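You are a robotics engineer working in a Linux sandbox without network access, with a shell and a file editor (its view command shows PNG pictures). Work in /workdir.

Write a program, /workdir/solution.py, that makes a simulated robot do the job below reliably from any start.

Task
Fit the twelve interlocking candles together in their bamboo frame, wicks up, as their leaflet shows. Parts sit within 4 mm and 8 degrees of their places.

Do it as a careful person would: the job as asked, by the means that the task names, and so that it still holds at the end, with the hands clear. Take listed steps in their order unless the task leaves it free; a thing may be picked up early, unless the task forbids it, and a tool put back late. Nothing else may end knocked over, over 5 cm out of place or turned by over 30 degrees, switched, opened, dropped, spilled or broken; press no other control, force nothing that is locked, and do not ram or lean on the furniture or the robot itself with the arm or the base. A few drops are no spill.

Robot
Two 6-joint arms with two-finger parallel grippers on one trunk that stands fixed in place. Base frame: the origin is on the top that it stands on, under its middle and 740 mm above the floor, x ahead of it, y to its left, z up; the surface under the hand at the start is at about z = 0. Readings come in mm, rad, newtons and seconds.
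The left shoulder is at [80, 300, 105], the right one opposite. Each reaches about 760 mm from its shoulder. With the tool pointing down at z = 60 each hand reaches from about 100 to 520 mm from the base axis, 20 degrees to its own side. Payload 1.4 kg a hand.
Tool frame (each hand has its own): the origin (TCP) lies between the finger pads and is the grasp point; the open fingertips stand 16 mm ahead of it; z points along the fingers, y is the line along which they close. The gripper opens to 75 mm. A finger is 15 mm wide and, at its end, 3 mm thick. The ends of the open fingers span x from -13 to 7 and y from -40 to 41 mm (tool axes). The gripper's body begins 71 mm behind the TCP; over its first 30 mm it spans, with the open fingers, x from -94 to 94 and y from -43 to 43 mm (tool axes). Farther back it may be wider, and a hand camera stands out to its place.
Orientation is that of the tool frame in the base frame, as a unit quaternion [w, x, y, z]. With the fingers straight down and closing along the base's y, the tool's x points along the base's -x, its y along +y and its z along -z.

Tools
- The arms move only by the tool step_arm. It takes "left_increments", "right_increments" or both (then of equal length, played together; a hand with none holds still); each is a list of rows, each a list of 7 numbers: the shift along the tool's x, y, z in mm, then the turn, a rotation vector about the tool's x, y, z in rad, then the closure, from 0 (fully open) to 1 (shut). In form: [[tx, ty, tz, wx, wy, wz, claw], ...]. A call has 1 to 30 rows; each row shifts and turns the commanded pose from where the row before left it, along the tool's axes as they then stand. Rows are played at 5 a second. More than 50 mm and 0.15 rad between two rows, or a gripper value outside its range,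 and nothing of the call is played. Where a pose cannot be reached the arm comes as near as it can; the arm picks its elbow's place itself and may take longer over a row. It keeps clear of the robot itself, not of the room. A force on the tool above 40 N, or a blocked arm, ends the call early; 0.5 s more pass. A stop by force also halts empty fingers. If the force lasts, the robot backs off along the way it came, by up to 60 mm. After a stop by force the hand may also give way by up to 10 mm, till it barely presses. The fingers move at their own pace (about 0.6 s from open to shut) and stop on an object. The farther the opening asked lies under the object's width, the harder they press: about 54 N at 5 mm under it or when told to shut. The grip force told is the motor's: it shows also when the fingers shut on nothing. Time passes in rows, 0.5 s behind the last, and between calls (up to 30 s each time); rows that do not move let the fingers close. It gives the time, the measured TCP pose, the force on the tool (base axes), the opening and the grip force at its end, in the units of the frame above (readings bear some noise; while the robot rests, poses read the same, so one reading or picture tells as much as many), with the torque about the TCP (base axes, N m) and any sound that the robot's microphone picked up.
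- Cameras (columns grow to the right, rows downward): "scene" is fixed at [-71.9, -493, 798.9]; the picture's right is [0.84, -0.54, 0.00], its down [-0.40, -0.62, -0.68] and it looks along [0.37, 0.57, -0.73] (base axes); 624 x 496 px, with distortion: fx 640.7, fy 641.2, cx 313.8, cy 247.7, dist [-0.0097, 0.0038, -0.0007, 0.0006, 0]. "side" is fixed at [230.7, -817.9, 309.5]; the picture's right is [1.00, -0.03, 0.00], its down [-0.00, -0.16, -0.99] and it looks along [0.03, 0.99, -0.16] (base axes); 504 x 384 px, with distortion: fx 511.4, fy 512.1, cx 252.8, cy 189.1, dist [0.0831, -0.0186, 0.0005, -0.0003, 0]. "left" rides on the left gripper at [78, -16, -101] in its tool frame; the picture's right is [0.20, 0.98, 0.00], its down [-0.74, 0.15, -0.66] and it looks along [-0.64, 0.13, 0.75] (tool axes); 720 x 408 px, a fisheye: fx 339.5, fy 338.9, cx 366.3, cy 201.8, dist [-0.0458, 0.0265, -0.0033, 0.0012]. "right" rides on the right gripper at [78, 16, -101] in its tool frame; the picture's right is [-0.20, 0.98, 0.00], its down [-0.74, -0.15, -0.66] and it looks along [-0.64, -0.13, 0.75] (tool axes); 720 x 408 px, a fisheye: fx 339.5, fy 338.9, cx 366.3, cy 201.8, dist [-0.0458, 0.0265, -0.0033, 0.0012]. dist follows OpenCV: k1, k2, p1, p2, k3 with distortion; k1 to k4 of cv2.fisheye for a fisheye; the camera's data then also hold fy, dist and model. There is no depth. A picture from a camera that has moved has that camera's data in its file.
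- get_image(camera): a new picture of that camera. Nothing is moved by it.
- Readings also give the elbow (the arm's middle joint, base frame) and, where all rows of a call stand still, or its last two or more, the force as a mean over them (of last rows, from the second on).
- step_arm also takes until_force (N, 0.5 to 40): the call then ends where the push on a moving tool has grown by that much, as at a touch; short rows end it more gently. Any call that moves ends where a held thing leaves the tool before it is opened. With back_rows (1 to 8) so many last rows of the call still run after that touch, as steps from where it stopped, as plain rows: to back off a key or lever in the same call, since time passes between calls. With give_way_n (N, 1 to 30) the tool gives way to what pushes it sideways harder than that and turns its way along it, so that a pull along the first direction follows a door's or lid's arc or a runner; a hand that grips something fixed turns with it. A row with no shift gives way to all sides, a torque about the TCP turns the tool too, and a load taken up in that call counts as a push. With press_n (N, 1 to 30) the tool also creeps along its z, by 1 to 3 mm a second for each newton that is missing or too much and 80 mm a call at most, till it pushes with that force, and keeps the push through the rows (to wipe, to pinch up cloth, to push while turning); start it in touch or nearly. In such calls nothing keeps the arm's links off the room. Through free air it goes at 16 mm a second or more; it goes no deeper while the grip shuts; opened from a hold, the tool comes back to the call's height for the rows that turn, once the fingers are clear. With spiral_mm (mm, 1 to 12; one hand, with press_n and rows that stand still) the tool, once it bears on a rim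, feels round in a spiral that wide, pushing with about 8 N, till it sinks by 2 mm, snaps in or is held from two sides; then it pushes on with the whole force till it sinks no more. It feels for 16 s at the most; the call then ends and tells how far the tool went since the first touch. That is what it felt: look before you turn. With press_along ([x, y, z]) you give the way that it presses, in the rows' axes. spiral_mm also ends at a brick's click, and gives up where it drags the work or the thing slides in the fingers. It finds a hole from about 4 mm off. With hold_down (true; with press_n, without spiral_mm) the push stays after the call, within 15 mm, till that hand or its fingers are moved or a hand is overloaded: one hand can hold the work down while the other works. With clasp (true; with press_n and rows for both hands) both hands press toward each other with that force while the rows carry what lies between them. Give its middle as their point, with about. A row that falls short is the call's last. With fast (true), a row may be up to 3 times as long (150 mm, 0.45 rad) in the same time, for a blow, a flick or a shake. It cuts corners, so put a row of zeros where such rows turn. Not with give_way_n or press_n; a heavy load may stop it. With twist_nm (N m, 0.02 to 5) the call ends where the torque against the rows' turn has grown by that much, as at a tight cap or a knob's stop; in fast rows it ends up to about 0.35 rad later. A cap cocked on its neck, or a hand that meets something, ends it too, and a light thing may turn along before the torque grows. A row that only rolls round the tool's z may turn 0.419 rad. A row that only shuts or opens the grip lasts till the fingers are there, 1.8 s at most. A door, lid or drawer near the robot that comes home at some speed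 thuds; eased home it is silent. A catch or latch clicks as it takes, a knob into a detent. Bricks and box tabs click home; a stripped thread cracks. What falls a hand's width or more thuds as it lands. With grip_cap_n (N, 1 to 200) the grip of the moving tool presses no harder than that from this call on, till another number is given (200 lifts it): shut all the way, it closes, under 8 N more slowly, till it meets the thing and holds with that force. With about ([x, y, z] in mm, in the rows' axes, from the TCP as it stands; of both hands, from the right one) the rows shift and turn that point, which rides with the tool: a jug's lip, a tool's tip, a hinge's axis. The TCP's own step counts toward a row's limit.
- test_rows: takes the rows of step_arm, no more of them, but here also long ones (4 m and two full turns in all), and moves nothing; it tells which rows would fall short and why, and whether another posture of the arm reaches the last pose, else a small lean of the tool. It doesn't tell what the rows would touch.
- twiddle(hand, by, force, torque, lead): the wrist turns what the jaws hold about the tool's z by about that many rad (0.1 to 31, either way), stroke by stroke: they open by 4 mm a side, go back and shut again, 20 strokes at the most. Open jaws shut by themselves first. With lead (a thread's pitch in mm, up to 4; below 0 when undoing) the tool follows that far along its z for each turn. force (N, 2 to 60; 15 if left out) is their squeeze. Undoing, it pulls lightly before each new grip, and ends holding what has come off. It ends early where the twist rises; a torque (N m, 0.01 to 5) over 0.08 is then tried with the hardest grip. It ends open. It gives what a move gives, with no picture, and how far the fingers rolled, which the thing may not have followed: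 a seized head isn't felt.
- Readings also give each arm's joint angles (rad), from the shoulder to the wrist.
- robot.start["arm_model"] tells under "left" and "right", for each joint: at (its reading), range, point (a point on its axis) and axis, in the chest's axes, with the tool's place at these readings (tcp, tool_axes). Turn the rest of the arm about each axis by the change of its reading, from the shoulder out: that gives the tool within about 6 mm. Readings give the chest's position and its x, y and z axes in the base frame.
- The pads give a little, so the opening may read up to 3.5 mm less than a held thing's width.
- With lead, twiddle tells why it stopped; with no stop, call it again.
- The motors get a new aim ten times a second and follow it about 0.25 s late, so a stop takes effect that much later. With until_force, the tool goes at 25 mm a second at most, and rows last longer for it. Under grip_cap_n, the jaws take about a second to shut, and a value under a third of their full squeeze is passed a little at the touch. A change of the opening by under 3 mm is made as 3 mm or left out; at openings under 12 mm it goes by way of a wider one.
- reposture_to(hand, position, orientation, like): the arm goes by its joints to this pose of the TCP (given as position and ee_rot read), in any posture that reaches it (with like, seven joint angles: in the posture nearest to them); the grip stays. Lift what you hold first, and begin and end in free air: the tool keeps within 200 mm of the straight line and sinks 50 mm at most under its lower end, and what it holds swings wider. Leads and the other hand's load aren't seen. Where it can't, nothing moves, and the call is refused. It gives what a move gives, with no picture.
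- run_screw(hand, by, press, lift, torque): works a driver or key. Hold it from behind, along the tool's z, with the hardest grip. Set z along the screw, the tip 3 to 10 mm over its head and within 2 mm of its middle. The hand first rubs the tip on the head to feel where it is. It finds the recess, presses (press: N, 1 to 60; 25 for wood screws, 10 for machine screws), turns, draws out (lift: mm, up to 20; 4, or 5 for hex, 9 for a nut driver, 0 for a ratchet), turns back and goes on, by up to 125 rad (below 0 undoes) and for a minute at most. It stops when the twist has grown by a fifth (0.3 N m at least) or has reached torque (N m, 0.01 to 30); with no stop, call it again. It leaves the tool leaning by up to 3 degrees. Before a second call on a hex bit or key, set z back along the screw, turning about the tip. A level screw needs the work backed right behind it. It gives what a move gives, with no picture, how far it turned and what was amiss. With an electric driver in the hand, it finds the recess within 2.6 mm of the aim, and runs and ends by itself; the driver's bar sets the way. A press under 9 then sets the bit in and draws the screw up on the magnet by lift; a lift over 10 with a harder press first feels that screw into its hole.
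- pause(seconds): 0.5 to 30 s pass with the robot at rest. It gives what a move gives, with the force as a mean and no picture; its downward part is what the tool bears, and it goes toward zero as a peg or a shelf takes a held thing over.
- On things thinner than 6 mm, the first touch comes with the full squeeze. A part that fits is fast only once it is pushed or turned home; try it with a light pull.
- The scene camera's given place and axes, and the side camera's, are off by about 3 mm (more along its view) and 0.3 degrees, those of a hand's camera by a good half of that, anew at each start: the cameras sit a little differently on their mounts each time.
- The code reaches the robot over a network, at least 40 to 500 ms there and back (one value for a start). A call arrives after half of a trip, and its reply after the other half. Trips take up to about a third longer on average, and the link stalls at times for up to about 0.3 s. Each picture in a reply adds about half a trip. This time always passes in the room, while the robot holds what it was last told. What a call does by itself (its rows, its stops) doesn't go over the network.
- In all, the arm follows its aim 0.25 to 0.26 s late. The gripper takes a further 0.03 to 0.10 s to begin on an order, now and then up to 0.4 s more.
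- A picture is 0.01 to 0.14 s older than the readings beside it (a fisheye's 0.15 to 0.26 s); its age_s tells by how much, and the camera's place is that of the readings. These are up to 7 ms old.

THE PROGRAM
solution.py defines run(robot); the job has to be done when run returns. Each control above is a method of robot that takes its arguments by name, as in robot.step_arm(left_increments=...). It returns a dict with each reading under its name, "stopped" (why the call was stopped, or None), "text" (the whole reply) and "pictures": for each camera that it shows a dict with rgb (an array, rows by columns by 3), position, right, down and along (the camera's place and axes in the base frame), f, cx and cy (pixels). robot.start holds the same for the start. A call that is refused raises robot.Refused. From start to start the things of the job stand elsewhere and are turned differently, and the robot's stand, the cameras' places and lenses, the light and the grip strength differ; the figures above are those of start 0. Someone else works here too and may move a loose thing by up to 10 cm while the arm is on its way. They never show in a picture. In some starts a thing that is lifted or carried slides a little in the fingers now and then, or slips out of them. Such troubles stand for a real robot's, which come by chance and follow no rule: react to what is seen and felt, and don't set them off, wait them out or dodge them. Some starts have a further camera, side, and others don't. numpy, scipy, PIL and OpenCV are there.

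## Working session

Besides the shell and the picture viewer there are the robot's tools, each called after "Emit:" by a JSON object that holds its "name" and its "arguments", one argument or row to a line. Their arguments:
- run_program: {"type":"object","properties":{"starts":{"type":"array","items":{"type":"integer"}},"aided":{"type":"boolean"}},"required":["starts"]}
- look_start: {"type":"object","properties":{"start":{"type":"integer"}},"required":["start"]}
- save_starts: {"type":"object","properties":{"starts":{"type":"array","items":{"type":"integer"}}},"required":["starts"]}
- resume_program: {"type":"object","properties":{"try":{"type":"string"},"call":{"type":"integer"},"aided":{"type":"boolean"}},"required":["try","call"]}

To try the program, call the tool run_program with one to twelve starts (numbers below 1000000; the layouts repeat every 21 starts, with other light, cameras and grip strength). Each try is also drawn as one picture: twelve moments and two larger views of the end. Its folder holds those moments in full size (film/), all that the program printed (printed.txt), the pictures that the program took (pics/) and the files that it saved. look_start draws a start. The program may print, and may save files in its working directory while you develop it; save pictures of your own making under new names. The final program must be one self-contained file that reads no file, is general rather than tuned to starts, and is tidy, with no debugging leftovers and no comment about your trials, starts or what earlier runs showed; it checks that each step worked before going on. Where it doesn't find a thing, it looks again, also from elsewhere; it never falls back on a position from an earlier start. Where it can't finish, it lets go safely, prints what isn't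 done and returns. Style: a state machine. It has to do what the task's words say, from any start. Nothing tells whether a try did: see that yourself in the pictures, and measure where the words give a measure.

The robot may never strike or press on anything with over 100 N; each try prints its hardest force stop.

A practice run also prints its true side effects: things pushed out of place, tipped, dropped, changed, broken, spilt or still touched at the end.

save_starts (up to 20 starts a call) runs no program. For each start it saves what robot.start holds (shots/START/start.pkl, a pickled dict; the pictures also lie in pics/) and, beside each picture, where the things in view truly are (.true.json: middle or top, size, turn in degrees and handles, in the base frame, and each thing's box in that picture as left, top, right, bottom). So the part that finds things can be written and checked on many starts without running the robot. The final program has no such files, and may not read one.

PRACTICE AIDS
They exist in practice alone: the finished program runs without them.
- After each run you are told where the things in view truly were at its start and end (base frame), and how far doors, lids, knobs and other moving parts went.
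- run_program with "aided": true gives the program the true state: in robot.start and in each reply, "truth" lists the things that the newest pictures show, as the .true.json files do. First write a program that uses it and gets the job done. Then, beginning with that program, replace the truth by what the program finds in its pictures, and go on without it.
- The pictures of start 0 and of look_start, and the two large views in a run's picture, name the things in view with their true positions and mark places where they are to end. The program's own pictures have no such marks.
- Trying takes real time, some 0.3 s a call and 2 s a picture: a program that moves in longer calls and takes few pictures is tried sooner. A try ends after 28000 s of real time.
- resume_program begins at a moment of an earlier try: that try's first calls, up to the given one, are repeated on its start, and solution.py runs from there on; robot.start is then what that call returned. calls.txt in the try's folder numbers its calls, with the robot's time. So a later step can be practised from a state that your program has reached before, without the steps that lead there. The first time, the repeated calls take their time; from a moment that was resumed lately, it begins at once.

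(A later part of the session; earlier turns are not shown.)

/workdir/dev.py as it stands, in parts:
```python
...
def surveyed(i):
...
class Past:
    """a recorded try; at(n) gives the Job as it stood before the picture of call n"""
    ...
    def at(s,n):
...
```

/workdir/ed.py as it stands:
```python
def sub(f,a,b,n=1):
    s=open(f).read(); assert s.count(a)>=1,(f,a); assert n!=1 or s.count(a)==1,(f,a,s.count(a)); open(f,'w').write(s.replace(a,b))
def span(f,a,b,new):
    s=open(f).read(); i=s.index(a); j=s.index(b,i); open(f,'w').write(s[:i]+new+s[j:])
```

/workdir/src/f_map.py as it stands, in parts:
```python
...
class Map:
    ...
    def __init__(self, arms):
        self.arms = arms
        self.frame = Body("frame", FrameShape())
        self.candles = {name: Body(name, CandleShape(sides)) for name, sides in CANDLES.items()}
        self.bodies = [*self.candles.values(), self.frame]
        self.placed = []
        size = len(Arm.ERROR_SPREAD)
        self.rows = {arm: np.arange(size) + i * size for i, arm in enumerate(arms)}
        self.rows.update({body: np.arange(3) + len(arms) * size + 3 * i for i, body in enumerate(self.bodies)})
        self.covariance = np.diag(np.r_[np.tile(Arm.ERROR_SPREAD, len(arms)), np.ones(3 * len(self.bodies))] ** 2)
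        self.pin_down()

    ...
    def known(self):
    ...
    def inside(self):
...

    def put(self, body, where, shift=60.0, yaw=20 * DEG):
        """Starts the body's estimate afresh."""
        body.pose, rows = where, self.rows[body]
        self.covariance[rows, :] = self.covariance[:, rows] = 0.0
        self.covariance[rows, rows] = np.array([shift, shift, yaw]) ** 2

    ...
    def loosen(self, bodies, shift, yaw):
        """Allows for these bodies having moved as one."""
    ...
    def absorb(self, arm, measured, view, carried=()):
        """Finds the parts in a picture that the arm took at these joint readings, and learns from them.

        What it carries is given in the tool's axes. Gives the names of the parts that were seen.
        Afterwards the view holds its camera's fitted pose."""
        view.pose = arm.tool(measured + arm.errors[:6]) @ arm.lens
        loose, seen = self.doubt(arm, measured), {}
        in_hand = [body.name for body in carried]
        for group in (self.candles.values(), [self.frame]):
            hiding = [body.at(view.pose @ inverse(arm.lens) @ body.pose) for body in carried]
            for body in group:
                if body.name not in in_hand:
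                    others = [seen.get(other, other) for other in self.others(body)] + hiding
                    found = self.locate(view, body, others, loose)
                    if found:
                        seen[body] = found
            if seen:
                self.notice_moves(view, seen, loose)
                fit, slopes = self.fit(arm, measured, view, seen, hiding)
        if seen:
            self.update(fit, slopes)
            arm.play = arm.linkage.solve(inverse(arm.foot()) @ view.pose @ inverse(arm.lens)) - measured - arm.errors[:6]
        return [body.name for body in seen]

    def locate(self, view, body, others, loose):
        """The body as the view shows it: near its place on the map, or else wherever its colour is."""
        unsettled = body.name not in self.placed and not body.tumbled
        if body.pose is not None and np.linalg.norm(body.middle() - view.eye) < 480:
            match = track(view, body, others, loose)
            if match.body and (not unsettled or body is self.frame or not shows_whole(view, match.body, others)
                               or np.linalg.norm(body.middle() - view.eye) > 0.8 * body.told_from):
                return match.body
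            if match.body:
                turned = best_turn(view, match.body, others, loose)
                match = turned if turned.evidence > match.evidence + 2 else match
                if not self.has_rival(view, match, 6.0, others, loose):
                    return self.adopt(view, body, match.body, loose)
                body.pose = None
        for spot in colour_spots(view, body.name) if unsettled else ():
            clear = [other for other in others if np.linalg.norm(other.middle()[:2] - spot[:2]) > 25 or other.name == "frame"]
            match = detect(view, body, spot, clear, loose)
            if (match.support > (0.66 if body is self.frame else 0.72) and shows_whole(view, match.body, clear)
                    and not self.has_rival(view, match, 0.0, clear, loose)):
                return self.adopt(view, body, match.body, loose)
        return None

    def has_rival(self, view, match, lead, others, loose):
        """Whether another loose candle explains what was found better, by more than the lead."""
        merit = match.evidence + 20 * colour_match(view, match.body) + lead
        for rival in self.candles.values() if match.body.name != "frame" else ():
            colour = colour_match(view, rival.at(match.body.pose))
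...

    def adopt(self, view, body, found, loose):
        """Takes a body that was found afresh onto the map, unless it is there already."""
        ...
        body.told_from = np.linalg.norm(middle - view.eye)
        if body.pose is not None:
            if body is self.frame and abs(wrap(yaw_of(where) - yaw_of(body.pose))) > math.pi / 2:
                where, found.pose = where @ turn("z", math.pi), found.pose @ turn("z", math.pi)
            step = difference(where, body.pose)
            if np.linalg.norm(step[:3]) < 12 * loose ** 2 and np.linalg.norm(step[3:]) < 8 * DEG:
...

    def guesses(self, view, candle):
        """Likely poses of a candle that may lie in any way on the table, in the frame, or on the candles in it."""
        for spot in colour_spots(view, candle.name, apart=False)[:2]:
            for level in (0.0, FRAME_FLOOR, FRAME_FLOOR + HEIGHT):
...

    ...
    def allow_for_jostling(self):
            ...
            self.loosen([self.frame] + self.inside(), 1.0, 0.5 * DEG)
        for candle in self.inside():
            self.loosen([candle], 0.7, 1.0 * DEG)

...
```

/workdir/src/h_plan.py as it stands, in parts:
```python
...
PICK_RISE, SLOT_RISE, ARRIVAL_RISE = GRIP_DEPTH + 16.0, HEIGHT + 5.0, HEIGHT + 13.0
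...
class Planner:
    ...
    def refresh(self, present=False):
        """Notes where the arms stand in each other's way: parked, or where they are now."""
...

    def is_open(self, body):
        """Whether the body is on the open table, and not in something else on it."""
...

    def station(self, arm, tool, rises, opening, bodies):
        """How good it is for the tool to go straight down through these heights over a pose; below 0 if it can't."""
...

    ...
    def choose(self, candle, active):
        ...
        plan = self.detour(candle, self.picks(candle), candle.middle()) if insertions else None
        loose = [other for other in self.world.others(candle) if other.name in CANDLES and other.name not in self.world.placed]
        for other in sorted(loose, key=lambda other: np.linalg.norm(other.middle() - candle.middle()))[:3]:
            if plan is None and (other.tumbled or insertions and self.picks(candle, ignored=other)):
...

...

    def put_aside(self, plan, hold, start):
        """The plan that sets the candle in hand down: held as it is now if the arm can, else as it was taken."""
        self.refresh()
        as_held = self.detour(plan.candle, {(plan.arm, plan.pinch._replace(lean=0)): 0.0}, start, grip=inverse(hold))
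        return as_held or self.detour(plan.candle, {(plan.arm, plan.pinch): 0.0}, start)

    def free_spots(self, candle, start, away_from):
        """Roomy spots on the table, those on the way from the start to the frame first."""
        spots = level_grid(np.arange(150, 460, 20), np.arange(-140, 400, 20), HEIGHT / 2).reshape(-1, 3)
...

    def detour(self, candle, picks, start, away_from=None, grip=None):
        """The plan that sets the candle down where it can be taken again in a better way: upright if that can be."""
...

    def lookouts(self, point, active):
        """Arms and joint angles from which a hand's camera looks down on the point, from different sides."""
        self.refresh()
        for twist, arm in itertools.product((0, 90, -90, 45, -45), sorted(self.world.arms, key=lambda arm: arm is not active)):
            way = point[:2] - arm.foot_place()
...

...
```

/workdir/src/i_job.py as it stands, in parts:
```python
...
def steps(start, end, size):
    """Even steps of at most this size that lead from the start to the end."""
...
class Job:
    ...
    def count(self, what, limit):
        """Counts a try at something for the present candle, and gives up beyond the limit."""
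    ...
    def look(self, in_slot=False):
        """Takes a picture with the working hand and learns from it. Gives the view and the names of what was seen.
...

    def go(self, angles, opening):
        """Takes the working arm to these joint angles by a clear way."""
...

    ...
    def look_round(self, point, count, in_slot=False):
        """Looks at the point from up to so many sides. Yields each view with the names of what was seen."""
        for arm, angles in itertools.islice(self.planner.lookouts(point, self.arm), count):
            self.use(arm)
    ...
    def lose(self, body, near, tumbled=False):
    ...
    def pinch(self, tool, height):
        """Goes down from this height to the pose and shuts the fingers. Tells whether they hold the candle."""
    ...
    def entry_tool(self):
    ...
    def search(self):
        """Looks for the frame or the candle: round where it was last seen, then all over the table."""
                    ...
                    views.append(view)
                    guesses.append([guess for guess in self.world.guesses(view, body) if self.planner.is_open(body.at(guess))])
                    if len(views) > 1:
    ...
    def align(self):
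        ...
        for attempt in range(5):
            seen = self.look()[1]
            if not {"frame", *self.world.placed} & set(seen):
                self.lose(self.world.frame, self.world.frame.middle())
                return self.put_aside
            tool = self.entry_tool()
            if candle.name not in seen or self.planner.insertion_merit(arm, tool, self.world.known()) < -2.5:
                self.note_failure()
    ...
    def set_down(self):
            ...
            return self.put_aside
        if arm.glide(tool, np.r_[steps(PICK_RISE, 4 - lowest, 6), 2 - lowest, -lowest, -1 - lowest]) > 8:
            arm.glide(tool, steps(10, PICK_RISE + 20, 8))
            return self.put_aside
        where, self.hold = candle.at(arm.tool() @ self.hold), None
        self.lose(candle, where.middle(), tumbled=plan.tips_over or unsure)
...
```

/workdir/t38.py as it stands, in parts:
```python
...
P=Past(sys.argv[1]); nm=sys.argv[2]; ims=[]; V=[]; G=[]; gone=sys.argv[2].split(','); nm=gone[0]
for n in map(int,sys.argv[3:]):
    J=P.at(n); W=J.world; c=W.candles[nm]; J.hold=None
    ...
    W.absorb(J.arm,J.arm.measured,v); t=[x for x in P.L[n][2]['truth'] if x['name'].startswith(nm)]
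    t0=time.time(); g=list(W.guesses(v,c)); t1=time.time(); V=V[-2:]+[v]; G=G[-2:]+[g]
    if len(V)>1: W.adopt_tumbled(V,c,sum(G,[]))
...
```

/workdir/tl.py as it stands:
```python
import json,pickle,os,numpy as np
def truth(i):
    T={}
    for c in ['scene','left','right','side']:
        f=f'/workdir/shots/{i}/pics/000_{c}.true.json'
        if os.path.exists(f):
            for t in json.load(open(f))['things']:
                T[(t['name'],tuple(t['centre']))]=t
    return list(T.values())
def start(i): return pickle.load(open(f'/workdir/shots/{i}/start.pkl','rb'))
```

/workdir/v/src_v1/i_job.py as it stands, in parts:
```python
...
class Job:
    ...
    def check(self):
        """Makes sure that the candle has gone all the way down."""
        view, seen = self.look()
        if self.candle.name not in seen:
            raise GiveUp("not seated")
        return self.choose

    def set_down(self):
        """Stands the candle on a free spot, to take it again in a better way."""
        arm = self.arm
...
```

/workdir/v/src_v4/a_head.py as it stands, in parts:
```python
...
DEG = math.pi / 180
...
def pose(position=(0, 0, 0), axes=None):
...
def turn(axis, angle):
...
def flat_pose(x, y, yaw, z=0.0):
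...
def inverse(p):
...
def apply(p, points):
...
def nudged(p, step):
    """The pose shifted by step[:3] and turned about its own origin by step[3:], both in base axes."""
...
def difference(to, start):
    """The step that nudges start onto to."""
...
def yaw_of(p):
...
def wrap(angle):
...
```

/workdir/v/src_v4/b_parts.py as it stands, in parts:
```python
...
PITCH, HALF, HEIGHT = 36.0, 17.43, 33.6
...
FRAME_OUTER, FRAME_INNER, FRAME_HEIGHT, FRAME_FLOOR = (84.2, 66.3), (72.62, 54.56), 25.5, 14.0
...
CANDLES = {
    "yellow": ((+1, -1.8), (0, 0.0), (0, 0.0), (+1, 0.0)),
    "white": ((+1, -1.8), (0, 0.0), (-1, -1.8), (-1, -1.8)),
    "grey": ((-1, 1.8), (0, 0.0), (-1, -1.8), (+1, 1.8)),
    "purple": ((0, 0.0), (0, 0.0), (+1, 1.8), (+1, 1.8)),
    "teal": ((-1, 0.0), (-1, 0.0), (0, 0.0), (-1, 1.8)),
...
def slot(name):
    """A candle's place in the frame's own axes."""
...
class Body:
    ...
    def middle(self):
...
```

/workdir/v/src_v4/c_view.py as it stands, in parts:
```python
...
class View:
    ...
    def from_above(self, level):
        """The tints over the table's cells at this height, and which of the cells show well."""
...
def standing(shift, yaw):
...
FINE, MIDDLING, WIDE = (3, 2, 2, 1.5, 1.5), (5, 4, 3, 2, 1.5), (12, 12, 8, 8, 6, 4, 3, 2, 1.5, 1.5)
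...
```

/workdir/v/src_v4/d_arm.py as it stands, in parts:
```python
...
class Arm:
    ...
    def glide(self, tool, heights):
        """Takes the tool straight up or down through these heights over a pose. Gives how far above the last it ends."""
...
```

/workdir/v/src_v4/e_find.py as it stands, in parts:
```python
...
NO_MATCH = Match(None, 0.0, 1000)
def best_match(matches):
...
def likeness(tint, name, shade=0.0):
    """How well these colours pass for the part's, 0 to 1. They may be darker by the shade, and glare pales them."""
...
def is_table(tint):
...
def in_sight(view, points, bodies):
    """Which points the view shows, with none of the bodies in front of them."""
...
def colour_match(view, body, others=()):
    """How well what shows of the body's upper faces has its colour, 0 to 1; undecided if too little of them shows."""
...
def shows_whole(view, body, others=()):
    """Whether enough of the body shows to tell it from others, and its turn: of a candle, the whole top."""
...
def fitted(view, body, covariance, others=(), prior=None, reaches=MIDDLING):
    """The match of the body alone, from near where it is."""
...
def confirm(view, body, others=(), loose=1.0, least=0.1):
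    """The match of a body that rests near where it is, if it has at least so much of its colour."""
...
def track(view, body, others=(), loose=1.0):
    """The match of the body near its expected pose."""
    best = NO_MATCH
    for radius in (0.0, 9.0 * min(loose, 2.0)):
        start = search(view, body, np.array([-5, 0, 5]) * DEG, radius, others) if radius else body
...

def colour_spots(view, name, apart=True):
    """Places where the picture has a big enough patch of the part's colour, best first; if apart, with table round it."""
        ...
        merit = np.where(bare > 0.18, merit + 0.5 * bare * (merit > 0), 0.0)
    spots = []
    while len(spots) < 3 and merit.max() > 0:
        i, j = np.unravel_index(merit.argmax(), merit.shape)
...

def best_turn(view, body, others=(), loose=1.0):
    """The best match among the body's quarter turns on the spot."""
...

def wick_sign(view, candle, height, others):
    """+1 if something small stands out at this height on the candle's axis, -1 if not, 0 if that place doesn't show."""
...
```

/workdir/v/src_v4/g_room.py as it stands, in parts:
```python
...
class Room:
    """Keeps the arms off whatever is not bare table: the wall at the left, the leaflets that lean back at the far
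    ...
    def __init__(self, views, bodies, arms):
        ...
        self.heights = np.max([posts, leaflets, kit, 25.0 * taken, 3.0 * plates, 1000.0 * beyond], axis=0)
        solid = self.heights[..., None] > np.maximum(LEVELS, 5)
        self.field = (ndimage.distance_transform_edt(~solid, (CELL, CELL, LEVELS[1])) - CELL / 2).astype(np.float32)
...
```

View /workdir/v/a.png

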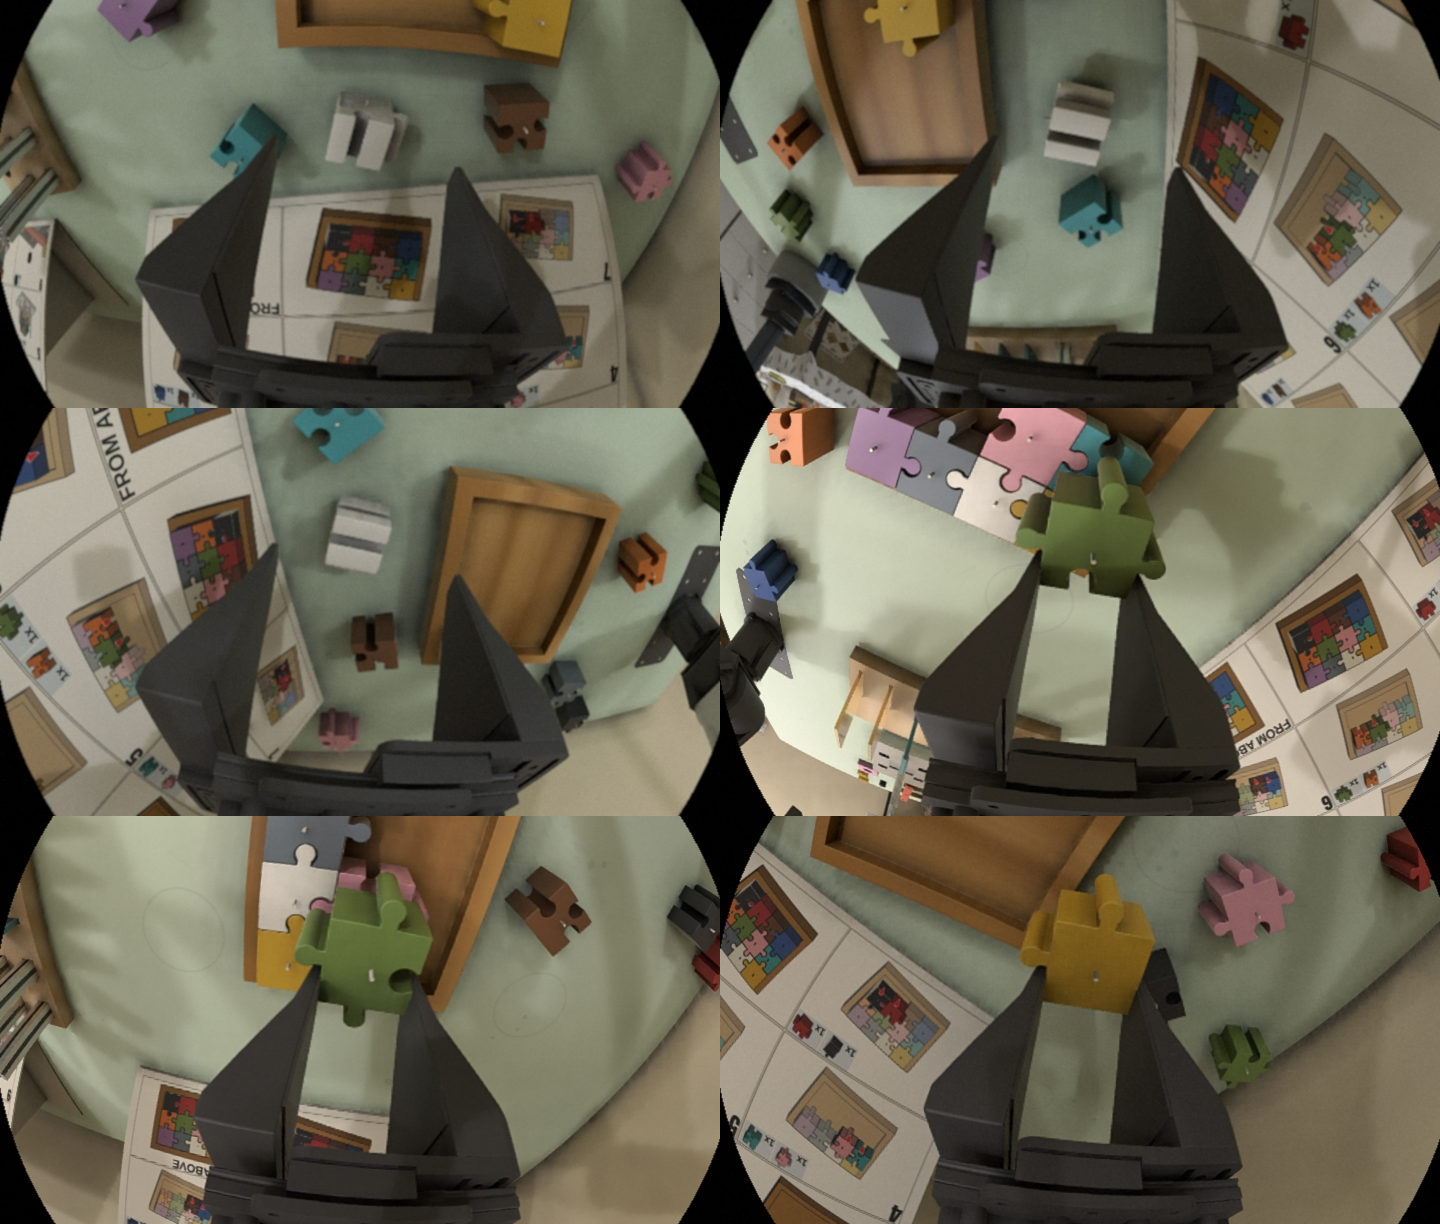

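```bash
cd /workdir && export OMP_NUM_THREADS=1 OPENBLAS_NUM_THREADS=1 && python3 - <<'E'
from ed import *
f='src/e_find.py'
span(f,'def colour_spots(view','    spots = []\n','''def colour_spots(view, names, within=None):
    """Places where the picture has a big enough patch of these parts' colours, best first.

    They lie within these cells of the table; if none are given, they have bare table round them."""
    size, level = (21, FRAME_HEIGHT) if "frame" in names else (7, HEIGHT)
    tint, shown = view.from_above(level)
    like = np.max([likeness(tint, name) for name in names], axis=0) * (shown if within is None else shown & within)
    share = cv2.blur(like, (size, size))
    merit = np.where(share > 0.22, 2 + share - cv2.blur(like, (3 * size, 3 * size)), 0.0)
    if within is None:
        bare = cv2.blur(np.float32(is_table(tint) & shown), (3 * size + 2, 3 * size + 2))
        merit = np.where(bare > 0.18, merit + 0.5 * bare * (merit > 0), 0.0)
''')
span(f,'def best_turn(view','def wick_sign(','''def best_turn(view, candle, others=(), loose=1.0):
    """The best match among the candle's quarter turns on the spot."""
    roughs = [search(view, candle, (angle + np.array([-4, 0, 4])) * DEG, 3.0, others) for angle in (0, 90, 180, 270)]
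    return best_match(match for match in (confirm(view, rough, others, loose) for rough in roughs) if match.count >= 100)


def detect_candle(view, candle, spot, others, loose):
    """The match of the candle standing upright near the spot, turned in any way."""
    rough = search(view, candle.at(flat_pose(*spot[:2], 0.0)), np.arange(0, 360, 7.5) * DEG, 18.0, others)
    return best_turn(view, rough, others, loose) if rough else NO_MATCH


def filling(frame, candles):
    return [candle.at(frame.pose @ slot(candle.name)) for candle in candles]


def detect_frame(view, frame, inside, spot, heading, others, loose):
    """The match of the frame near the spot, turned as the candles inside it tell, or else nearest to the heading."""
    rough = search(view, frame.at(flat_pose(*spot[:2], 0.0)), np.arange(0, 180, 4) * DEG, 55.0, others)
    options = [(-math.inf, NO_MATCH)]
    for half_turn in (0.0, math.pi) if rough else ():
        start = frame.at(rough.pose @ turn("z", half_turn))
        around = [*others, *filling(start, inside)]
        match = confirm(view, search(view, start, np.array([-4, 0, 4]) * DEG, 8.0, around), around, loose)
        if match.support > 0.66 and match.count >= 100 and shows_whole(view, match.body, others):
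            candles = filling(match.body, inside)
            colours = [colour_match(view, candle, [*others, *candles]) for candle in candles]
            if sum(colours) >= 0.1 * len(colours):
                options.append((sum(colours) + 0.2 * math.cos(yaw_of(start.pose) - heading), match))
    return max(options, key=lambda option: option[0])[1]


''')
f='src/f_map.py'
span(f,'    def locate(self','    def has_rival(','''    def locate_frame(self, view, others, loose):
        """The frame as the view shows it: near its place on the map, or else wherever its colours are."""
        frame = self.frame
        if frame.pose is not None:
            self.heading = yaw_of(frame.pose)
            match = track(view, frame, others, loose)
            if match.body:
                return match.body
        others = [other for other in others if other.name not in self.placed]
        for spot in colour_spots(view, ["frame", *self.placed]):
            match = detect_frame(view, frame, self.inside(), spot, self.heading, others, loose)
            if match.body:
                return self.adopt(view, frame, match.body, loose)
        return None

    def locate(self, view, candle, others, loose):
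        """The candle as the view shows it: near its place on the map, or else wherever its colour is."""
        unsettled = candle.name not in self.placed and not candle.tumbled
        if candle.pose is not None:
            match = track(view, candle, others, loose)
            if match.body and (not unsettled or not shows_whole(view, match.body, others)
                               or np.linalg.norm(candle.middle() - view.eye) > 0.8 * candle.told_from):
                return match.body
            if match.body:
                turned = best_turn(view, match.body, others, loose)
                match = turned if turned.evidence > match.evidence + 2 else match
                if not self.has_rival(view, match, 6.0, others, loose):
                    return self.adopt(view, candle, match.body, loose)
                candle.pose = None
        for spot in colour_spots(view, [candle.name]) if unsettled else ():
            clear = [other for other in others if np.linalg.norm(other.middle()[:2] - spot[:2]) > 25 or other.name == "frame"]
            match = detect_candle(view, candle, spot, clear, loose)
            if match.support > 0.72 and shows_whole(view, match.body, clear) and not self.has_rival(view, match, 0.0, clear, loose):
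                return self.adopt(view, candle, match.body, loose)
        return None

''')
sub(f,'found = self.locate(view, body, others, loose)','found = self.locate_frame(view, others, loose) if body is self.frame else self.locate(view, body, others, loose)')
sub(f,'for rival in self.candles.values() if match.body.name != "frame" else ():','for rival in self.candles.values():')
sub(f,'''            if body is self.frame and abs(wrap(yaw_of(where) - yaw_of(body.pose))) > math.pi / 2:
                where, found.pose = where @ turn("z", math.pi), found.pose @ turn("z", math.pi)
''','')
sub(f,'        self.placed = []\n','        self.placed, self.heading = [], 0.0\n')
sub(f,'''    def guesses(self, view, candle):
        """Likely poses of a candle that may lie in any way on the table, in the frame, or on the candles in it."""
        for spot in colour_spots(view, candle.name, apart=False)[:2]:''','''    def guesses(self, view, candle, within):
        """Likely poses of a candle that may lie in any way within these cells: on the table, the frame, or the candles in it."""
        for spot in colour_spots(view, [candle.name], within)[:2]:''')
sub('src/e_find.py','''    best = NO_MATCH
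    for radius in (0.0, 9.0 * min(loose, 2.0)):''','''    best = NO_MATCH
    for radius in (0.0, 9.0 * min(loose, 2.0)) if np.linalg.norm(body.middle() - view.eye) < 480 else ():''')
sub('src/g_room.py','''        solid = self.heights''','''        self.open = ndimage.binary_erosion(self.heights < 10, iterations=2)
        solid = self.heights''')
sub('src/i_job.py','guesses.append([guess for guess in self.world.guesses(view, body) if self.planner.is_open(body.at(guess))])','guesses.append(list(self.world.guesses(view, body, self.planner.room.open)))')
span('src/h_plan.py','    def is_open(self','    def station(','')
E
grep -n "wrap(" src/*.py | cut -c1-120
cat > t47.py <<'E'
# frame belief shifted before a logged look: re-found, not seen, or falsely seen?
from dev import *
import time,collections
rng=np.random.default_rng(0); tag=sys.argv[1]; C=collections.Counter(); t0=time.time()
for run in sys.argv[2:]:
    P=Past(run); prev=None
    for n in sorted(P.snaps):
        t=P.L[n][3]; first=t!=prev; prev=t
        if t not in tag.split(',') or (t=='align' and not first) or P.snaps[n]['poses'][-1] is None: continue
        J=P.at(n); W=J.world; F=W.frame.pose.copy(); w=rng.uniform(0,6.3); d=rng.uniform(5,40 if t=='align' else 100)
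        G=nudged(F,(d*np.cos(w),d*np.sin(w),0,0,0,rng.uniform(-20,20)*DEG*rng.choice([.1,1])))
        for b in W.inside()+[W.frame]: b.pose=G@inverse(F)@b.pose
        a,k=P.snaps[n].get('args',((),{})); v,seen=J.look(*a,**k); e=difference(W.frame.pose,F); s=[x for x in seen if x=='frame' or x in W.placed]
        ok=np.linalg.norm(e[:3])<5 and abs(e[5])<2*DEG
        r='found' if ok and s else 'unseen' if not s else 'FALSE'; C[r,len(W.placed)//4]+=1
        if r=='FALSE': print(run,n,t,len(W.placed),'shift %.0f %.0f'%(d,difference(G,F)[5]/DEG),'err %.0f %.0f'%(np.linalg.norm(e[:3]),e[5]/DEG),s)
print(sorted(C.items()),round(time.time()-t0))
E
(python3 t47.py align 017_start42 017_start45 017_start50 017_start55 > v/o1.txt 2>&1 &); python3 t47.py inspect,search 017_start42 017_start45 017_start44 017_start52 017_start54 017_start57 016_start3; sleep 5; cat v/o1.txt
```

```text
src/a_head.py:92:def wrap(angle):
017_start42 291 inspect 12 shift 31 -2 err 5 0 ['frame']
017_start42 293 inspect 12 shift 92 0 err 7 0 ['orange', 'frame']
017_start42 307 inspect 12 shift 22 1 err 11 -0 ['frame']
017_start45 351 inspect 12 shift 64 -17 err 64 -17 ['purple']
017_start44 274 inspect 12 shift 81 -11 err 16 0 ['frame']
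017_start52 318 inspect 12 shift 55 11 err 6 -0 ['frame']
017_start54 317 inspect 12 shift 6 1 err 6 1 ['yellow', 'white', 'grey', 'purple', 'teal', 'pink', 'green', 'orange', 'blue', 'brown', 'red', 'black', 'frame']
016_start3 37 search 0 shift 38 -3 err 12 0 ['frame']
016_start3 326 inspect 10 shift 91 -2 err 9 -0 ['frame']
016_start3 331 inspect 10 shift 12 1 err 13 1 ['yellow', 'white', 'grey', 'purple', 'teal', 'pink', 'orange', 'blue', 'frame']
016_start3 340 search 10 shift 72 18 err 13 -0 ['frame']
016_start3 381 inspect 11 shift 54 -6 err 6 -0 ['frame']
016_start3 414 search 11 shift 92 11 err 10 -0 ['frame']
016_start3 450 inspect 12 shift 65 -0 err 10 0 ['frame']
[(('FALSE', 0), 1), (('FALSE', 2), 5), (('FALSE', 3), 8), (('found', 0), 4), (('found', 2), 15), (('found', 3), 16), (('unseen', 0), 1), (('unseen', 2), 12), (('unseen', 3), 4)] 103
017_start42 34 align 0 shift 14 -2 err 11 0 ['frame']
017_start42 88 align 2 shift 24 2 err 13 -0 ['frame']
017_start42 125 align 4 shift 11 1 err 11 2 ['yellow', 'white', 'grey', 'purple', 'frame']
017_start45 32 align 0 shift 17 -0 err 12 -0 ['frame']
017_start45 89 align 3 shift 17 -14 err 17 -14 ['yellow', 'white']
017_start45 129 align 5 shift 12 -2 err 12 0 ['yellow', 'frame']
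017_start45 159 align 6 shift 15 7 err 9 0 ['white', 'frame']
017_start45 179 align 7 shift 18 -2 err 12 0 ['frame']
017_start45 320 align 10 shift 38 -2 err 38 -2 ['grey', 'purple']
017_start50 171 align 6 shift 20 17 err 21 17 ['purple']
017_start50 190 align 7 shift 27 -2 err 19 -0 ['frame']
017_start50 209 align 8 shift 6 1 err 5 1 ['grey', 'purple', 'pink', 'green', 'orange', 'frame']
017_start50 240 align 9 shift 7 14 err 7 14 ['yellow', 'white', 'grey', 'teal', 'pink']
017_start55 144 align 4 shift 26 14 err 26 14 ['purple']
017_start55 193 align 6 shift 20 1 err 11 -0 ['frame']
017_start55 250 align 9 shift 7 -0 err 7 0 ['grey', 'purple', 'green', 'orange', 'blue', 'frame']
[(('FALSE', 0), 4), (('FALSE', 1), 8), (('FALSE', 2), 4), (('found', 0), 7), (('found', 1), 1), (('found', 2), 1), (('unseen', 0), 5), (('unseen', 1), 7), (('unseen', 2), 11)] 95
```

```bash
cd /workdir && export OMP_NUM_THREADS=1 OPENBLAS_NUM_THREADS=1 && cat > t48.py <<'E'
# agreement of frame+candles with the picture after a look: unshifted / shifted belief
from dev import *
rng=np.random.default_rng(1); out=[]
def agree(J,v):
    W=J.world; hid=[J.candle.at(v.pose@inverse(J.arm.lens)@J.hold)] if J.hold is not None else []
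    ms=[fitted(v,b,standing(0.8,1*DEG),W.others(b)+hid,reaches=FINE) for b in [W.frame]+W.inside()]
    return sum(m.support*m.count for m in ms)/max(1,sum(m.count for m in ms)),ms[0].support,sum(m.count for m in ms)
for run in sys.argv[1:]:
    P=Past(run); prev=None
    for n in sorted(P.snaps):
        t=P.L[n][3]; first=t!=prev; prev=t
        if t!='align' or not first: continue
        for d in (0,rng.uniform(5,15),rng.uniform(10,40)):
            J=P.at(n); W=J.world; F=W.frame.pose.copy(); w=rng.uniform(0,6.3)
            G=nudged(F,(d*np.cos(w),d*np.sin(w),0,0,0,(d>0)*rng.uniform(-20,20)*DEG*rng.choice([.1,1])))
            for b in W.inside()+[W.frame]: b.pose=G@inverse(F)@b.pose
            v,seen=J.look(); s=[x for x in seen if x=='frame' or x in W.placed]
            if d==0: ref=inverse(v.pose)@W.frame.pose
            e=difference(inverse(v.pose)@W.frame.pose,ref); ok=np.linalg.norm(e[:3])<2.5 and np.linalg.norm(e[3:])<2*DEG
            if s: out.append((0 if d==0 else 1 if ok else 2,len(W.placed),*agree(J,v),np.linalg.norm(e[:3])))
A=np.array(out)
for k,nm in enumerate(('true','refound','false')):
    B=A[A[:,0]==k]; B=B[np.argsort(B[:,2])]; print(nm,len(B),[(int(b[1]),round(b[2],2),round(b[5])) for b in (B[:8] if k<2 else B[::-1][:10])])
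E
(python3 t48.py 017_start42 017_start45 017_start50 017_start55 > v/o1.txt 2>&1 &); python3 t48.py 017_start44 017_start52 017_start54 017_start57; sleep 15; cat v/o1.txt
```

```text
true 48 [(2, np.float64(0.74), 0), (11, np.float64(0.78), 0), (0, np.float64(0.79), 0), (2, np.float64(0.79), 0), (10, np.float64(0.79), 0), (1, np.float64(0.8), 0), (1, np.float64(0.8), 0), (2, np.float64(0.8), 0)]
refound 35 [(2, np.float64(0.66), 2), (1, np.float64(0.67), 0), (1, np.float64(0.7), 0), (10, np.float64(0.75), 1), (8, np.float64(0.77), 1), (11, np.float64(0.77), 1), (7, np.float64(0.78), 0), (11, np.float64(0.78), 0)]
false 35 [(4, np.float64(0.86), 9), (1, np.float64(0.83), 8), (4, np.float64(0.82), 4), (4, np.float64(0.82), 6), (4, np.float64(0.76), 12), (5, np.float64(0.76), 6), (8, np.float64(0.71), 3), (5, np.float64(0.69), 3), (2, np.float64(0.66), 32), (0, np.float64(0.65), 12)]
true 48 [(0, np.float64(0.75), 0), (11, np.float64(0.75), 0), (2, np.float64(0.76), 0), (11, np.float64(0.77), 0), (1, np.float64(0.78), 0), (2, np.float64(0.8), 0), (3, np.float64(0.8), 0), (3, np.float64(0.81), 0)]
refound 39 [(11, np.float64(0.68), 0), (11, np.float64(0.68), 0), (9, np.float64(0.71), 2), (0, np.float64(0.75), 0), (2, np.float64(0.76), 0), (1, np.float64(0.77), 0), (1, np.float64(0.77), 0), (8, np.float64(0.79), 0)]
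false 34 [(4, np.float64(0.83), 9), (10, np.float64(0.74), 2), (9, np.float64(0.66), 26), (1, np.float64(0.66), 11), (1, np.float64(0.63), 19), (8, np.float64(0.62), 8), (0, np.float64(0.57), 12), (5, np.float64(0.56), 12), (0, np.float64(0.55), 11), (5, np.float64(0.55), 24)]
```

```bash
cd /workdir && export OMP_NUM_THREADS=1 OPENBLAS_NUM_THREADS=1 && python3 - <<'E'
from ed import *
f='src/e_find.py'
span(f,'def filling(frame','def wick_sign(','''def agreement(view, bodies, others):
    """The share of the bodies' visible edge points that lie on the picture's edges, close to where the bodies are."""
    matches = [fitted(view, body, standing(1.0, DEG), [other for other in bodies + others if other is not body], reaches=FINE)
               for body in bodies]
    return sum(match.support * match.count for match in matches) / max(sum(match.count for match in matches), 1)


def detect_frame(view, frame, inside, spot, heading, others, loose):
    """The match of the frame near the spot, turned as the candles inside it tell, or else nearest to the heading."""
    def filling(body):
        return [candle.at(body.pose @ slot(candle.name)) for candle in inside]

    rough = search(view, frame.at(flat_pose(*spot[:2], 0.0)), np.arange(0, 180, 4) * DEG, 55.0, others)
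    options = [(-math.inf, NO_MATCH)]
    for half_turn in (0.0, math.pi) if rough else ():
        found = frame.at(rough.pose @ turn("z", half_turn))
        for radius in (20.0, 14.0) if inside else (8.0,):
            found = search(view, found, np.array([-4, -2, 0, 2, 4]) * DEG, radius, others + filling(found)) or found
        match = confirm(view, found, others + filling(found), loose)
        if match.support > 0.66 and match.count >= 100 and shows_whole(view, match.body, others):
            candles = filling(match.body)
            colours = [colour_match(view, candle, others + candles) for candle in candles]
            if sum(colours) >= 0.1 * len(colours) and agreement(view, [match.body, *candles], others) > 0.62:
                options.append((sum(colours) + 0.2 * math.cos(yaw_of(found.pose) - heading), match))
    return max(options, key=lambda option: option[0])[1]


''')
E
cat > t49.py <<'E'
# frame lost before a logged look from a lookout/survey-like pose: is it found, and rightly?
from dev import *
import time,collections
C=collections.Counter(); t0=time.time()
for run in sys.argv[2:]:
    P=Past(run)
    for n in sorted(P.snaps):
        t=P.L[n][3]
        if t not in sys.argv[1].split(',') or P.snaps[n]['poses'][-1] is None: continue
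        a,k=P.snaps[n].get('args',((),{})); J=P.at(n); v,seen=J.look(*a,**k); W=J.world; ref=inverse(v.pose)@W.frame.pose
        if 'frame' not in seen: continue
        whole=in_sight(v,apply(W.frame.pose,W.frame.shape.top),[]).mean()
        J=P.at(n); W.heading=yaw_of(W.frame.pose)
        for b in W.inside()+[W.frame]: b.pose=None
        v,seen=J.look(*a,**k); r='unseen'
        if W.frame.pose is not None:
            e=difference(inverse(v.pose)@W.frame.pose,ref); r='found' if np.linalg.norm(e[:3])<4 and np.linalg.norm(e[3:])<3*DEG else 'FALSE'
            if r=='FALSE': print(run,n,t,len(W.placed),'whole %.2f'%whole,e[:3],np.linalg.norm(e[3:])/DEG)
        C[len(W.placed)//4,r]+=1
print(sorted(C.items()),round(time.time()-t0))
E
sed -n '/def absorb/,/return \[body.name/p' src/f_map.py | head -30 >/dev/null; (python3 t49.py inspect,search 016_start3 016_start0 016_start7 > v/o1.txt 2>&1 &); python3 t49.py inspect,search 017_start42 017_start45 017_start44 017_start52 017_start54 017_start57 017_start50 017_start55 016_start10; sleep 30; cat v/o1.txt
```

```text
[((0, 'found'), 4), ((0, 'unseen'), 3), ((1, 'found'), 13), ((1, 'unseen'), 7), ((2, 'found'), 26), ((2, 'unseen'), 7), ((3, 'found'), 24), ((3, 'unseen'), 8)] 213
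```

```bash
cd /workdir; cat v/o1.txt; pgrep -af "t4[0-9].py"
```

```text
016_start3 37 search 0 whole 0.63 [ 8.98 -5.73 -4.93] 0.03406804382278355
[((0, 'FALSE'), 1), ((0, 'found'), 25), ((0, 'unseen'), 14), ((1, 'found'), 24), ((1, 'unseen'), 12), ((2, 'found'), 35), ((2, 'unseen'), 20), ((3, 'found'), 3), ((3, 'unseen'), 2)] 341
```

```bash
cd /workdir && export OMP_NUM_THREADS=1 OPENBLAS_NUM_THREADS=1 && python3 - <<'E'
from ed import *
f='src/i_job.py'
span(f,'''            seen = self.look()[1]
            if not {"frame"''','''            tool = self.entry_tool()
            if candle.name not in seen''','''            view, seen = self.look()
            if not self.shows_frame(view):
                self.count("find the frame for", 6)
                for body in [self.world.frame, *self.world.inside()]:
                    self.lose(body, body.middle())
                return self.search
''')
sub(f,'''    def go(self, angles, opening):''','''    def shows_frame(self, view):
        """Whether the view, past the candle in hand, shows the frame and the candles in it where the map has them."""
        held = self.candle.at(view.pose @ inverse(self.arm.lens) @ self.hold)
        share = agreement(view, [self.world.frame, *self.world.inside()], [held, *self.world.loose()])
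        return share > 0.68 - 0.04 * self.tries["find the frame for", self.candle]

    def go(self, angles, opening):''')
sub(f,'''        for arm, angles in itertools.islice(self.planner.lookouts(point, self.arm), count):''','''        arms = [self.arm] + [arm for arm in self.arms if arm is not self.arm and self.hold is None]
        for arm, angles in itertools.islice(self.planner.lookouts(point, arms), count):''')
sub(f,'''                if body.pose is not None:
                    return self.choose
        raise''','''                if body.pose is not None:
                    return self.choose if self.hold is None else self.carry
        raise''')
sub(f,'''        if arm.glide(tool, np.r_[steps(PICK_RISE, 4 - lowest, 6), 2 - lowest, -lowest, -1 - lowest]) > 8:
            arm.glide(tool, steps(10, PICK_RISE + 20, 8))
            return self.put_aside
''','''        if any(arm.glide(tool, heights) > 7 for heights in (steps(PICK_RISE, 13 - lowest, 6), np.array([8, 4, 2, 0, -1]) - lowest)):
            arm.glide(tool, steps(15, PICK_RISE + 20, 8))
            return self.put_aside
''')
f='src/h_plan.py'
sub(f,'''    def lookouts(self, point, active):
        """Arms and joint angles from which a hand's camera looks down on the point, from different sides."""''','''    def lookouts(self, point, arms):
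        """Joint angles from which the camera of one of these arms looks down on the point, from different sides."""''')
sub(f,'sorted(self.world.arms, key=lambda arm: arm is not active)):','arms):')
sub(f,'''        loose = [other for other in self.world.others(candle) if other.name in CANDLES and other.name not in self.world.placed]
''','''        loose = [other for other in self.world.loose() if other is not candle]
''')
span(f,'    def put_aside(self, plan','    def free_spots(','''    def put_aside(self, plan, hold, start):
        """The plan that sets the candle in hand down on a new spot: held as it is now if the arm can, else as it was taken."""
        self.refresh()
        tried = None if plan.spot is None else plan.spot[:3, 3]
        as_held = self.detour(plan.candle, {(plan.arm, plan.pinch._replace(lean=0)): 0.0}, start, tried, inverse(hold))
        return as_held or self.detour(plan.candle, {(plan.arm, plan.pinch): 0.0}, start)

''')
f='src/f_map.py'
sub(f,'''    def put(self, body''','''    def loose(self):
        return [candle for candle in self.candles.values() if candle.pose is not None and candle.name not in self.placed]

    def put(self, body''')
sub(f,'''        for candle in self.inside():
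            self.loosen([candle], 0.7, 1.0 * DEG)''','''            for candle in self.inside():
                self.loosen([candle], 0.7, 1.0 * DEG)''')
E
grep -n "loose" src/f_map.py | head -5
cat > t50.py <<'E'
# agreement in all logged align looks (unshifted)
from dev import *
out=[]
for run in sys.argv[1:]:
    P=Past(run)
    for n in sorted(P.snaps):
        if P.L[n][3]!='align': continue
        J=P.at(n); v,seen=J.look(); W=J.world
        out.append((round(agreement(v,[W.frame,*W.inside()],[J.candle.at(v.pose@inverse(J.arm.lens)@J.hold),*W.loose()]),2),run,n,len(W.placed)))
print(len(out),sorted(out)[:6],sorted(out)[len(out)//2])
E
(python3 t50.py 017_start42 017_start45 017_start50 017_start55 015_start21 015_start24 015_start26 > v/o1.txt 2>&1 &); python3 t50.py 017_start44 017_start52 017_start54 017_start57 015_start28 015_start30 015_start32;  sleep 10; cat v/o1.txt
```

```text
48:    def loose(self):
65:    def loosen(self, bodies, shift, yaw):
85:        loose, seen = self.doubt(arm, measured), {}
92:                    found = self.locate_frame(view, others, loose) if body is self.frame else self.locate(view, body, others, loose)
96:                self.notice_moves(view, seen, loose)
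183 [(0.72, '015_start32', 99, 2), (0.73, '015_start32', 86, 2), (0.74, '015_start32', 231, 3), (0.74, '017_start52', 85, 2), (0.75, '015_start30', 71, 2), (0.75, '015_start30', 108, 4)] (0.85, '017_start52', 128, 4)
168 [(0.72, '017_start55', 46, 0), (0.73, '015_start21', 119, 3), (0.73, '015_start21', 121, 3), (0.75, '017_start42', 272, 11), (0.75, '017_start55', 44, 0), (0.76, '017_start42', 109, 3)] (0.86, '017_start50', 211, 8)
```

```bash
cd /workdir && export OMP_NUM_THREADS=1 OPENBLAS_NUM_THREADS=1 && sed -i 's/def loose(self)/def outside(self)/; s/world\.loose()/world.outside()/' src/*.py && sed -i 's/W.loose()/W.outside()/' t50.py && python3 - <<'E'
from ed import *
sub('t38.py',"for n in map(","M,VV=surveyed(int(sys.argv[1].split('start')[1])%21); R=Room(VV,M.known(),M.arms)\nfor n in map(")
sub('t38.py',"W.guesses(v,c)","W.guesses(v,c,R.open)")
E
python3 t38.py 018_start47 white 87 89 92 94 96 | cut -c1-150; python3 t38.py 018_start47 white 56 58 61 | cut -c1-150; python3 t38.py 018_start58 yellow 37 40 | cut -c1-150; grep -n "search -> \|recover -> " runs/018_start53/trace.txt | cut -c1-150 | head -8
```

```text
87 ([449.0, 183.0, 18.0], 70.0, 90) 8 3.6 0.0 None
89 ([449.0, 183.0, 18.0], 70.0, 90) 8 3.8 1.1 None
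92 ([449.0, 183.0, 18.0], 70.0, 90) 12 5.0 2.1 (array([449.12, 181.14,  17.43]), 90.0, array([-0.95,  0.32,  0.  ]), array([ 0.32,  0.95, -0.  ]), Tru
94 ([449.0, 183.0, 18.0], 70.0, 90) 8 2.6 2.1 (array([449.12, 181.14,  17.43]), 90.0, array([-0.95,  0.32,  0.  ]), array([ 0.32,  0.95, -0.  ]), True
96 ([449.0, 183.0, 18.0], 70.0, 90) 8 3.0 2.1 (array([449.12, 181.14,  17.43]), 90.0, array([-0.95,  0.32,  0.  ]), array([ 0.32,  0.95, -0.  ]), True
56 ([430.0, 143.0, 28.0], -106.0, 90) 8 3.5 0.0 None
58 ([430.0, 143.0, 28.0], -106.0, 90) 8 3.8 1.2 None
61 ([430.0, 143.0, 28.0], -106.0, 90) 8 3.0 1.5 None
37 ([216.0, 32.0, 39.0], 122.0, 27) 16 8.7 0.0 None
40 ([216.0, 32.0, 39.0], 122.0, 27) 16 9.7 1.9 (array([221.44,  23.98,  39.63]), 26.937124402634407, array([0.45, 0.01, 0.89]), array([-0.49,  0.83,  
95:[94|25|59] recover -> choose width 0.0
101:[99|27|65] search -> choose purple at [ 81. -47.  17.] tilt 0 tumbled False | true ([90.0, -41.0, 17.0], 0)
204:[178|43|82] recover -> choose width 0.0
210:[182|45|88] search -> choose pink at [251. 318.  17.] tilt 180 tumbled True | true ([251.0, 317.0, 17.0], 180)
230:[197|49|97] search -> choose pink at [348. 173.  17.] tilt 90 tumbled True | true ([349.0, 176.0, 23.0], 90)
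253:[215|54|107] search -> choose pink at [355. 166.  17.] tilt 0 tumbled False | true ([358.0, 174.0, 17.0], 0)
329:[274|72|131] search -> choose green at [330. 200.  17.] tilt 0 tumbled False | true ([331.0, 198.0, 17.0], 0)
411:[339|93|191] search -> choose yellow at [237. 203.  31.] tilt 90 tumbled True | true ([233.0, 203.0, 31.0], 0)
```

```bash
cd /workdir && export OMP_NUM_THREADS=1 OPENBLAS_NUM_THREADS=1 && cat t12.py; mkdir -p v/maps_old; cp v/map[0-9]*.pkl v/maps_old/; (timeout 560 python3 t12.py $(seq 0 10) > v/o1.txt 2>&1 &); timeout 560 python3 t12.py $(seq 11 20) 2>&1 | cut -c1-160; sleep 25; cut -c1-160 v/o1.txt
```

```text
from dev import *
import time,warnings; warnings.simplefilter('ignore',DeprecationWarning)
for i in map(int,sys.argv[1:]):
    B=true_bodies(truth(i)); M=None; S=[]; t0=time.time()
    for A,p,t,r in replay('007_start%d'%i): S.append((A,A.measured.copy(),A.view_of(p)))
    M=Map([S[0][0],S[-1][0]])
    for ps in range(2):
        out=[]
        for A,q,v in S:
            seen=M.absorb(A,q,v); out.append(len(seen))
            if len(sys.argv)==2: print(A.side,seen,A.play/DEG,round(time.time()-t0,1))
        a,d,E=against_truth(M,B)
        print(i,out,'missing',[b.name for b in M.bodies if b.pose is None],'gauge',round(a,1),d.round(),'max err',np.abs(list(E.values())).max(0),[n for n,e in E.items() if e[0]>3 or abs(e[1])>3],round(time.time()-t0,1))
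    print('   ',[np.r_[A.errors[:6]/DEG,A.errors[6:9],A.errors[9:]/DEG].round(1) for A in M.arms])
    pickle.dump(([b.pose for b in M.bodies],[v.pose for A,q,v in S],[A.errors for A in M.arms]),open('v/map%d.pkl'%i,'wb'))
11 [4, 5, 4, 5, 7, 3, 6, 6, 4] missing [] gauge 0.6 [1. 3.] max err [1.34 0.71] [] 16.3
11 [6, 7, 4, 6, 8, 3, 6, 6, 4] missing [] gauge 0.6 [2. 3.] max err [1.3  0.68] [] 28.7
    [array([ 0. ,  0.9,  0.4, -1.9, -1.2, -0.2, -4.6,  1.1,  1.6, -0.1, -1.2]), array([-0.7,  0.3,  0.2,  2.3,  0.8,  1.4,  4.8, -0.8,  0.2, -0.1, -0.7])]
12 [6, 7, 5, 8, 6, 3, 4, 4, 2] missing [] gauge 0.4 [10.  1.] max err [3.07 0.55] ['brown'] 13.4
12 [9, 7, 5, 8, 7, 4, 5, 4, 2] missing [] gauge 0.2 [10.  1.] max err [1.09 0.52] [] 22.3
    [array([ 0.2, -0.1,  0.1,  0.7,  0.6,  0.3, -5.7, -0.4,  0.4, -0.1,  0. ]), array([-0.7,  0.8, -0.1,  4.1,  0. ,  0.1,  5.9,  0.7,  2.2, -0. , -0.9])]
13 [4, 4, 4, 7, 7, 6, 6, 6, 5] missing [] gauge 0.4 [-0.  5.] max err [1.32 0.56] [] 12.2
13 [7, 5, 4, 7, 7, 6, 7, 6, 5] missing [] gauge 0.3 [-0.  5.] max err [1.27 0.56] [] 21.6
    [array([-0.3,  0.7, -0. , -0.4, -1.8,  1.5,  0.9, -0.4,  0.6, -0.1, -0.6]), array([-0.2,  1.1, -0.5,  0.3,  1.3, -4.5, -0.6,  0.4,  2.5, -0.1, -1.2])]
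14 [5, 5, 5, 7, 6, 4, 3, 5, 4] missing [] gauge 0.6 [1. 2.] max err [1.29 0.65] [] 12.7
14 [8, 6, 5, 7, 6, 5, 4, 5, 4] missing [] gauge 0.5 [1. 2.] max err [1.32 0.67] [] 21.8
    [array([ 0.1,  0.8,  0.7, -1.3, -0.2, -1.1, -0.8, -1. ,  1.2, -0.2, -1.1]), array([-0.1,  0.6, -0.1,  1.3,  1. , -0.7,  1.1,  1.2,  2.7, -0.1, -0.6])]
15 [7, 5, 5, 8, 7, 4, 2, 2, 1] missing [] gauge 0.4 [5. 3.] max err [1.54 0.59] [] 16.4
15 [9, 7, 5, 7, 9, 4, 3, 2, 1] missing [] gauge 0.3 [5. 3.] max err [1.09 0.51] [] 28.8
    [array([ 0.1,  0. ,  0.6,  0.3, -0.2,  2.6,  0.5,  0.4,  0.9, -0.2, -0.3]), array([ 0.1,  0.1, -0.1,  1.6,  2.9,  0.7, -0.4,  0. ,  0.2, -0.3, -0.4])]
16 [5, 6, 4, 8, 7, 5, 5, 6, 6] missing [] gauge 0.6 [-6.  2.] max err [1.72 0.62] [] 12.5
16 [8, 8, 4, 8, 7, 5, 5, 6, 6] missing [] gauge 0.6 [-6.  2.] max err [1.72 0.63] [] 21.0
    [array([-0.3,  0.5,  0.3, -2.3, -2.5, -2.7,  0.6,  1.8,  1.4, -0. , -0.8]), array([-0.2,  1.9, -0.3, -0.7,  1.8,  3.8, -0.4, -1.7,  2.5, -0.3, -2. ])]
17 [7, 3, 2, 5, 5, 5, 7, 8, 6] missing [] gauge 0.2 [4. 1.] max err [1.38 0.63] [] 13.7
17 [8, 3, 2, 5, 7, 6, 8, 8, 6] missing [] gauge 0.2 [4. 1.] max err [1.38 0.63] [] 24.0
    [array([-0.4,  0.6, -0. ,  1.4, -0.6,  1.7,  3.7,  0.2, -0.2,  0.2, -0.6]), array([ 0.1,  0.4, -0.1, -0. ,  1.9,  1.1, -3.7,  0.1,  2.1, -0.3, -0.7])]
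18 [7, 4, 1, 5, 6, 5, 5, 7, 7] missing [] gauge 0.2 [12. -0.] max err [8.01 1.52] ['yellow', 'grey', 'purple', 'teal', 'pink', 'green', 'orange', 'blue', 'brown
18 [8, 5, 1, 6, 7, 7, 6, 7, 7] missing [] gauge 0.1 [12. -0.] max err [6.63 1.35] ['teal', 'green', 'blue', 'brown', 'red', 'frame'] 23.7
    [array([ 0.3,  1. ,  0.8,  1.2, -0.7, -0.4,  0.4,  0.3,  0.3,  0.4, -1.5]), array([ 0.3,  0. ,  1. ,  1.5,  0.7,  2. , -0.4, -0. ,  2.3, -1.1, -1.2])]
19 [4, 3, 2, 5, 7, 6, 6, 7, 5] missing [] gauge 0.1 [-9.  2.] max err [1.36 0.98] [] 14.1
19 [10, 4, 3, 7, 8, 7, 6, 7, 5] missing [] gauge 0.0 [-9.  1.] max err [1.12 0.8 ] [] 24.5
    [array([-0.1,  0.9, -0.5, -2.7,  0.4,  2.3, -3.3, -0.6,  1.3,  0.2, -0.6]), array([-0.6,  0.7, -0.7, -0.6,  1.2,  1.6,  3.2,  0.6,  2.1, -0.5, -0.8])]
20 [8, 4, 4, 7, 7, 6, 4, 5, 5] missing [] gauge -0.1 [-9.  1.] max err [1.89 0.74] [] 11.8
20 [10, 4, 4, 7, 7, 8, 5, 5, 5] missing [] gauge -0.2 [-9.  1.] max err [1.6 0.7] [] 20.6
    [array([-0.2,  0.7,  0.1, -1.2,  0.1,  1.9,  4.4, -0.1,  1. , -0.1, -0.8]), array([ 0.4,  1.3, -0.7, -3. ,  1.7, -3.6, -4.1,  0.4,  2.5, -0.1, -1.4])]
```

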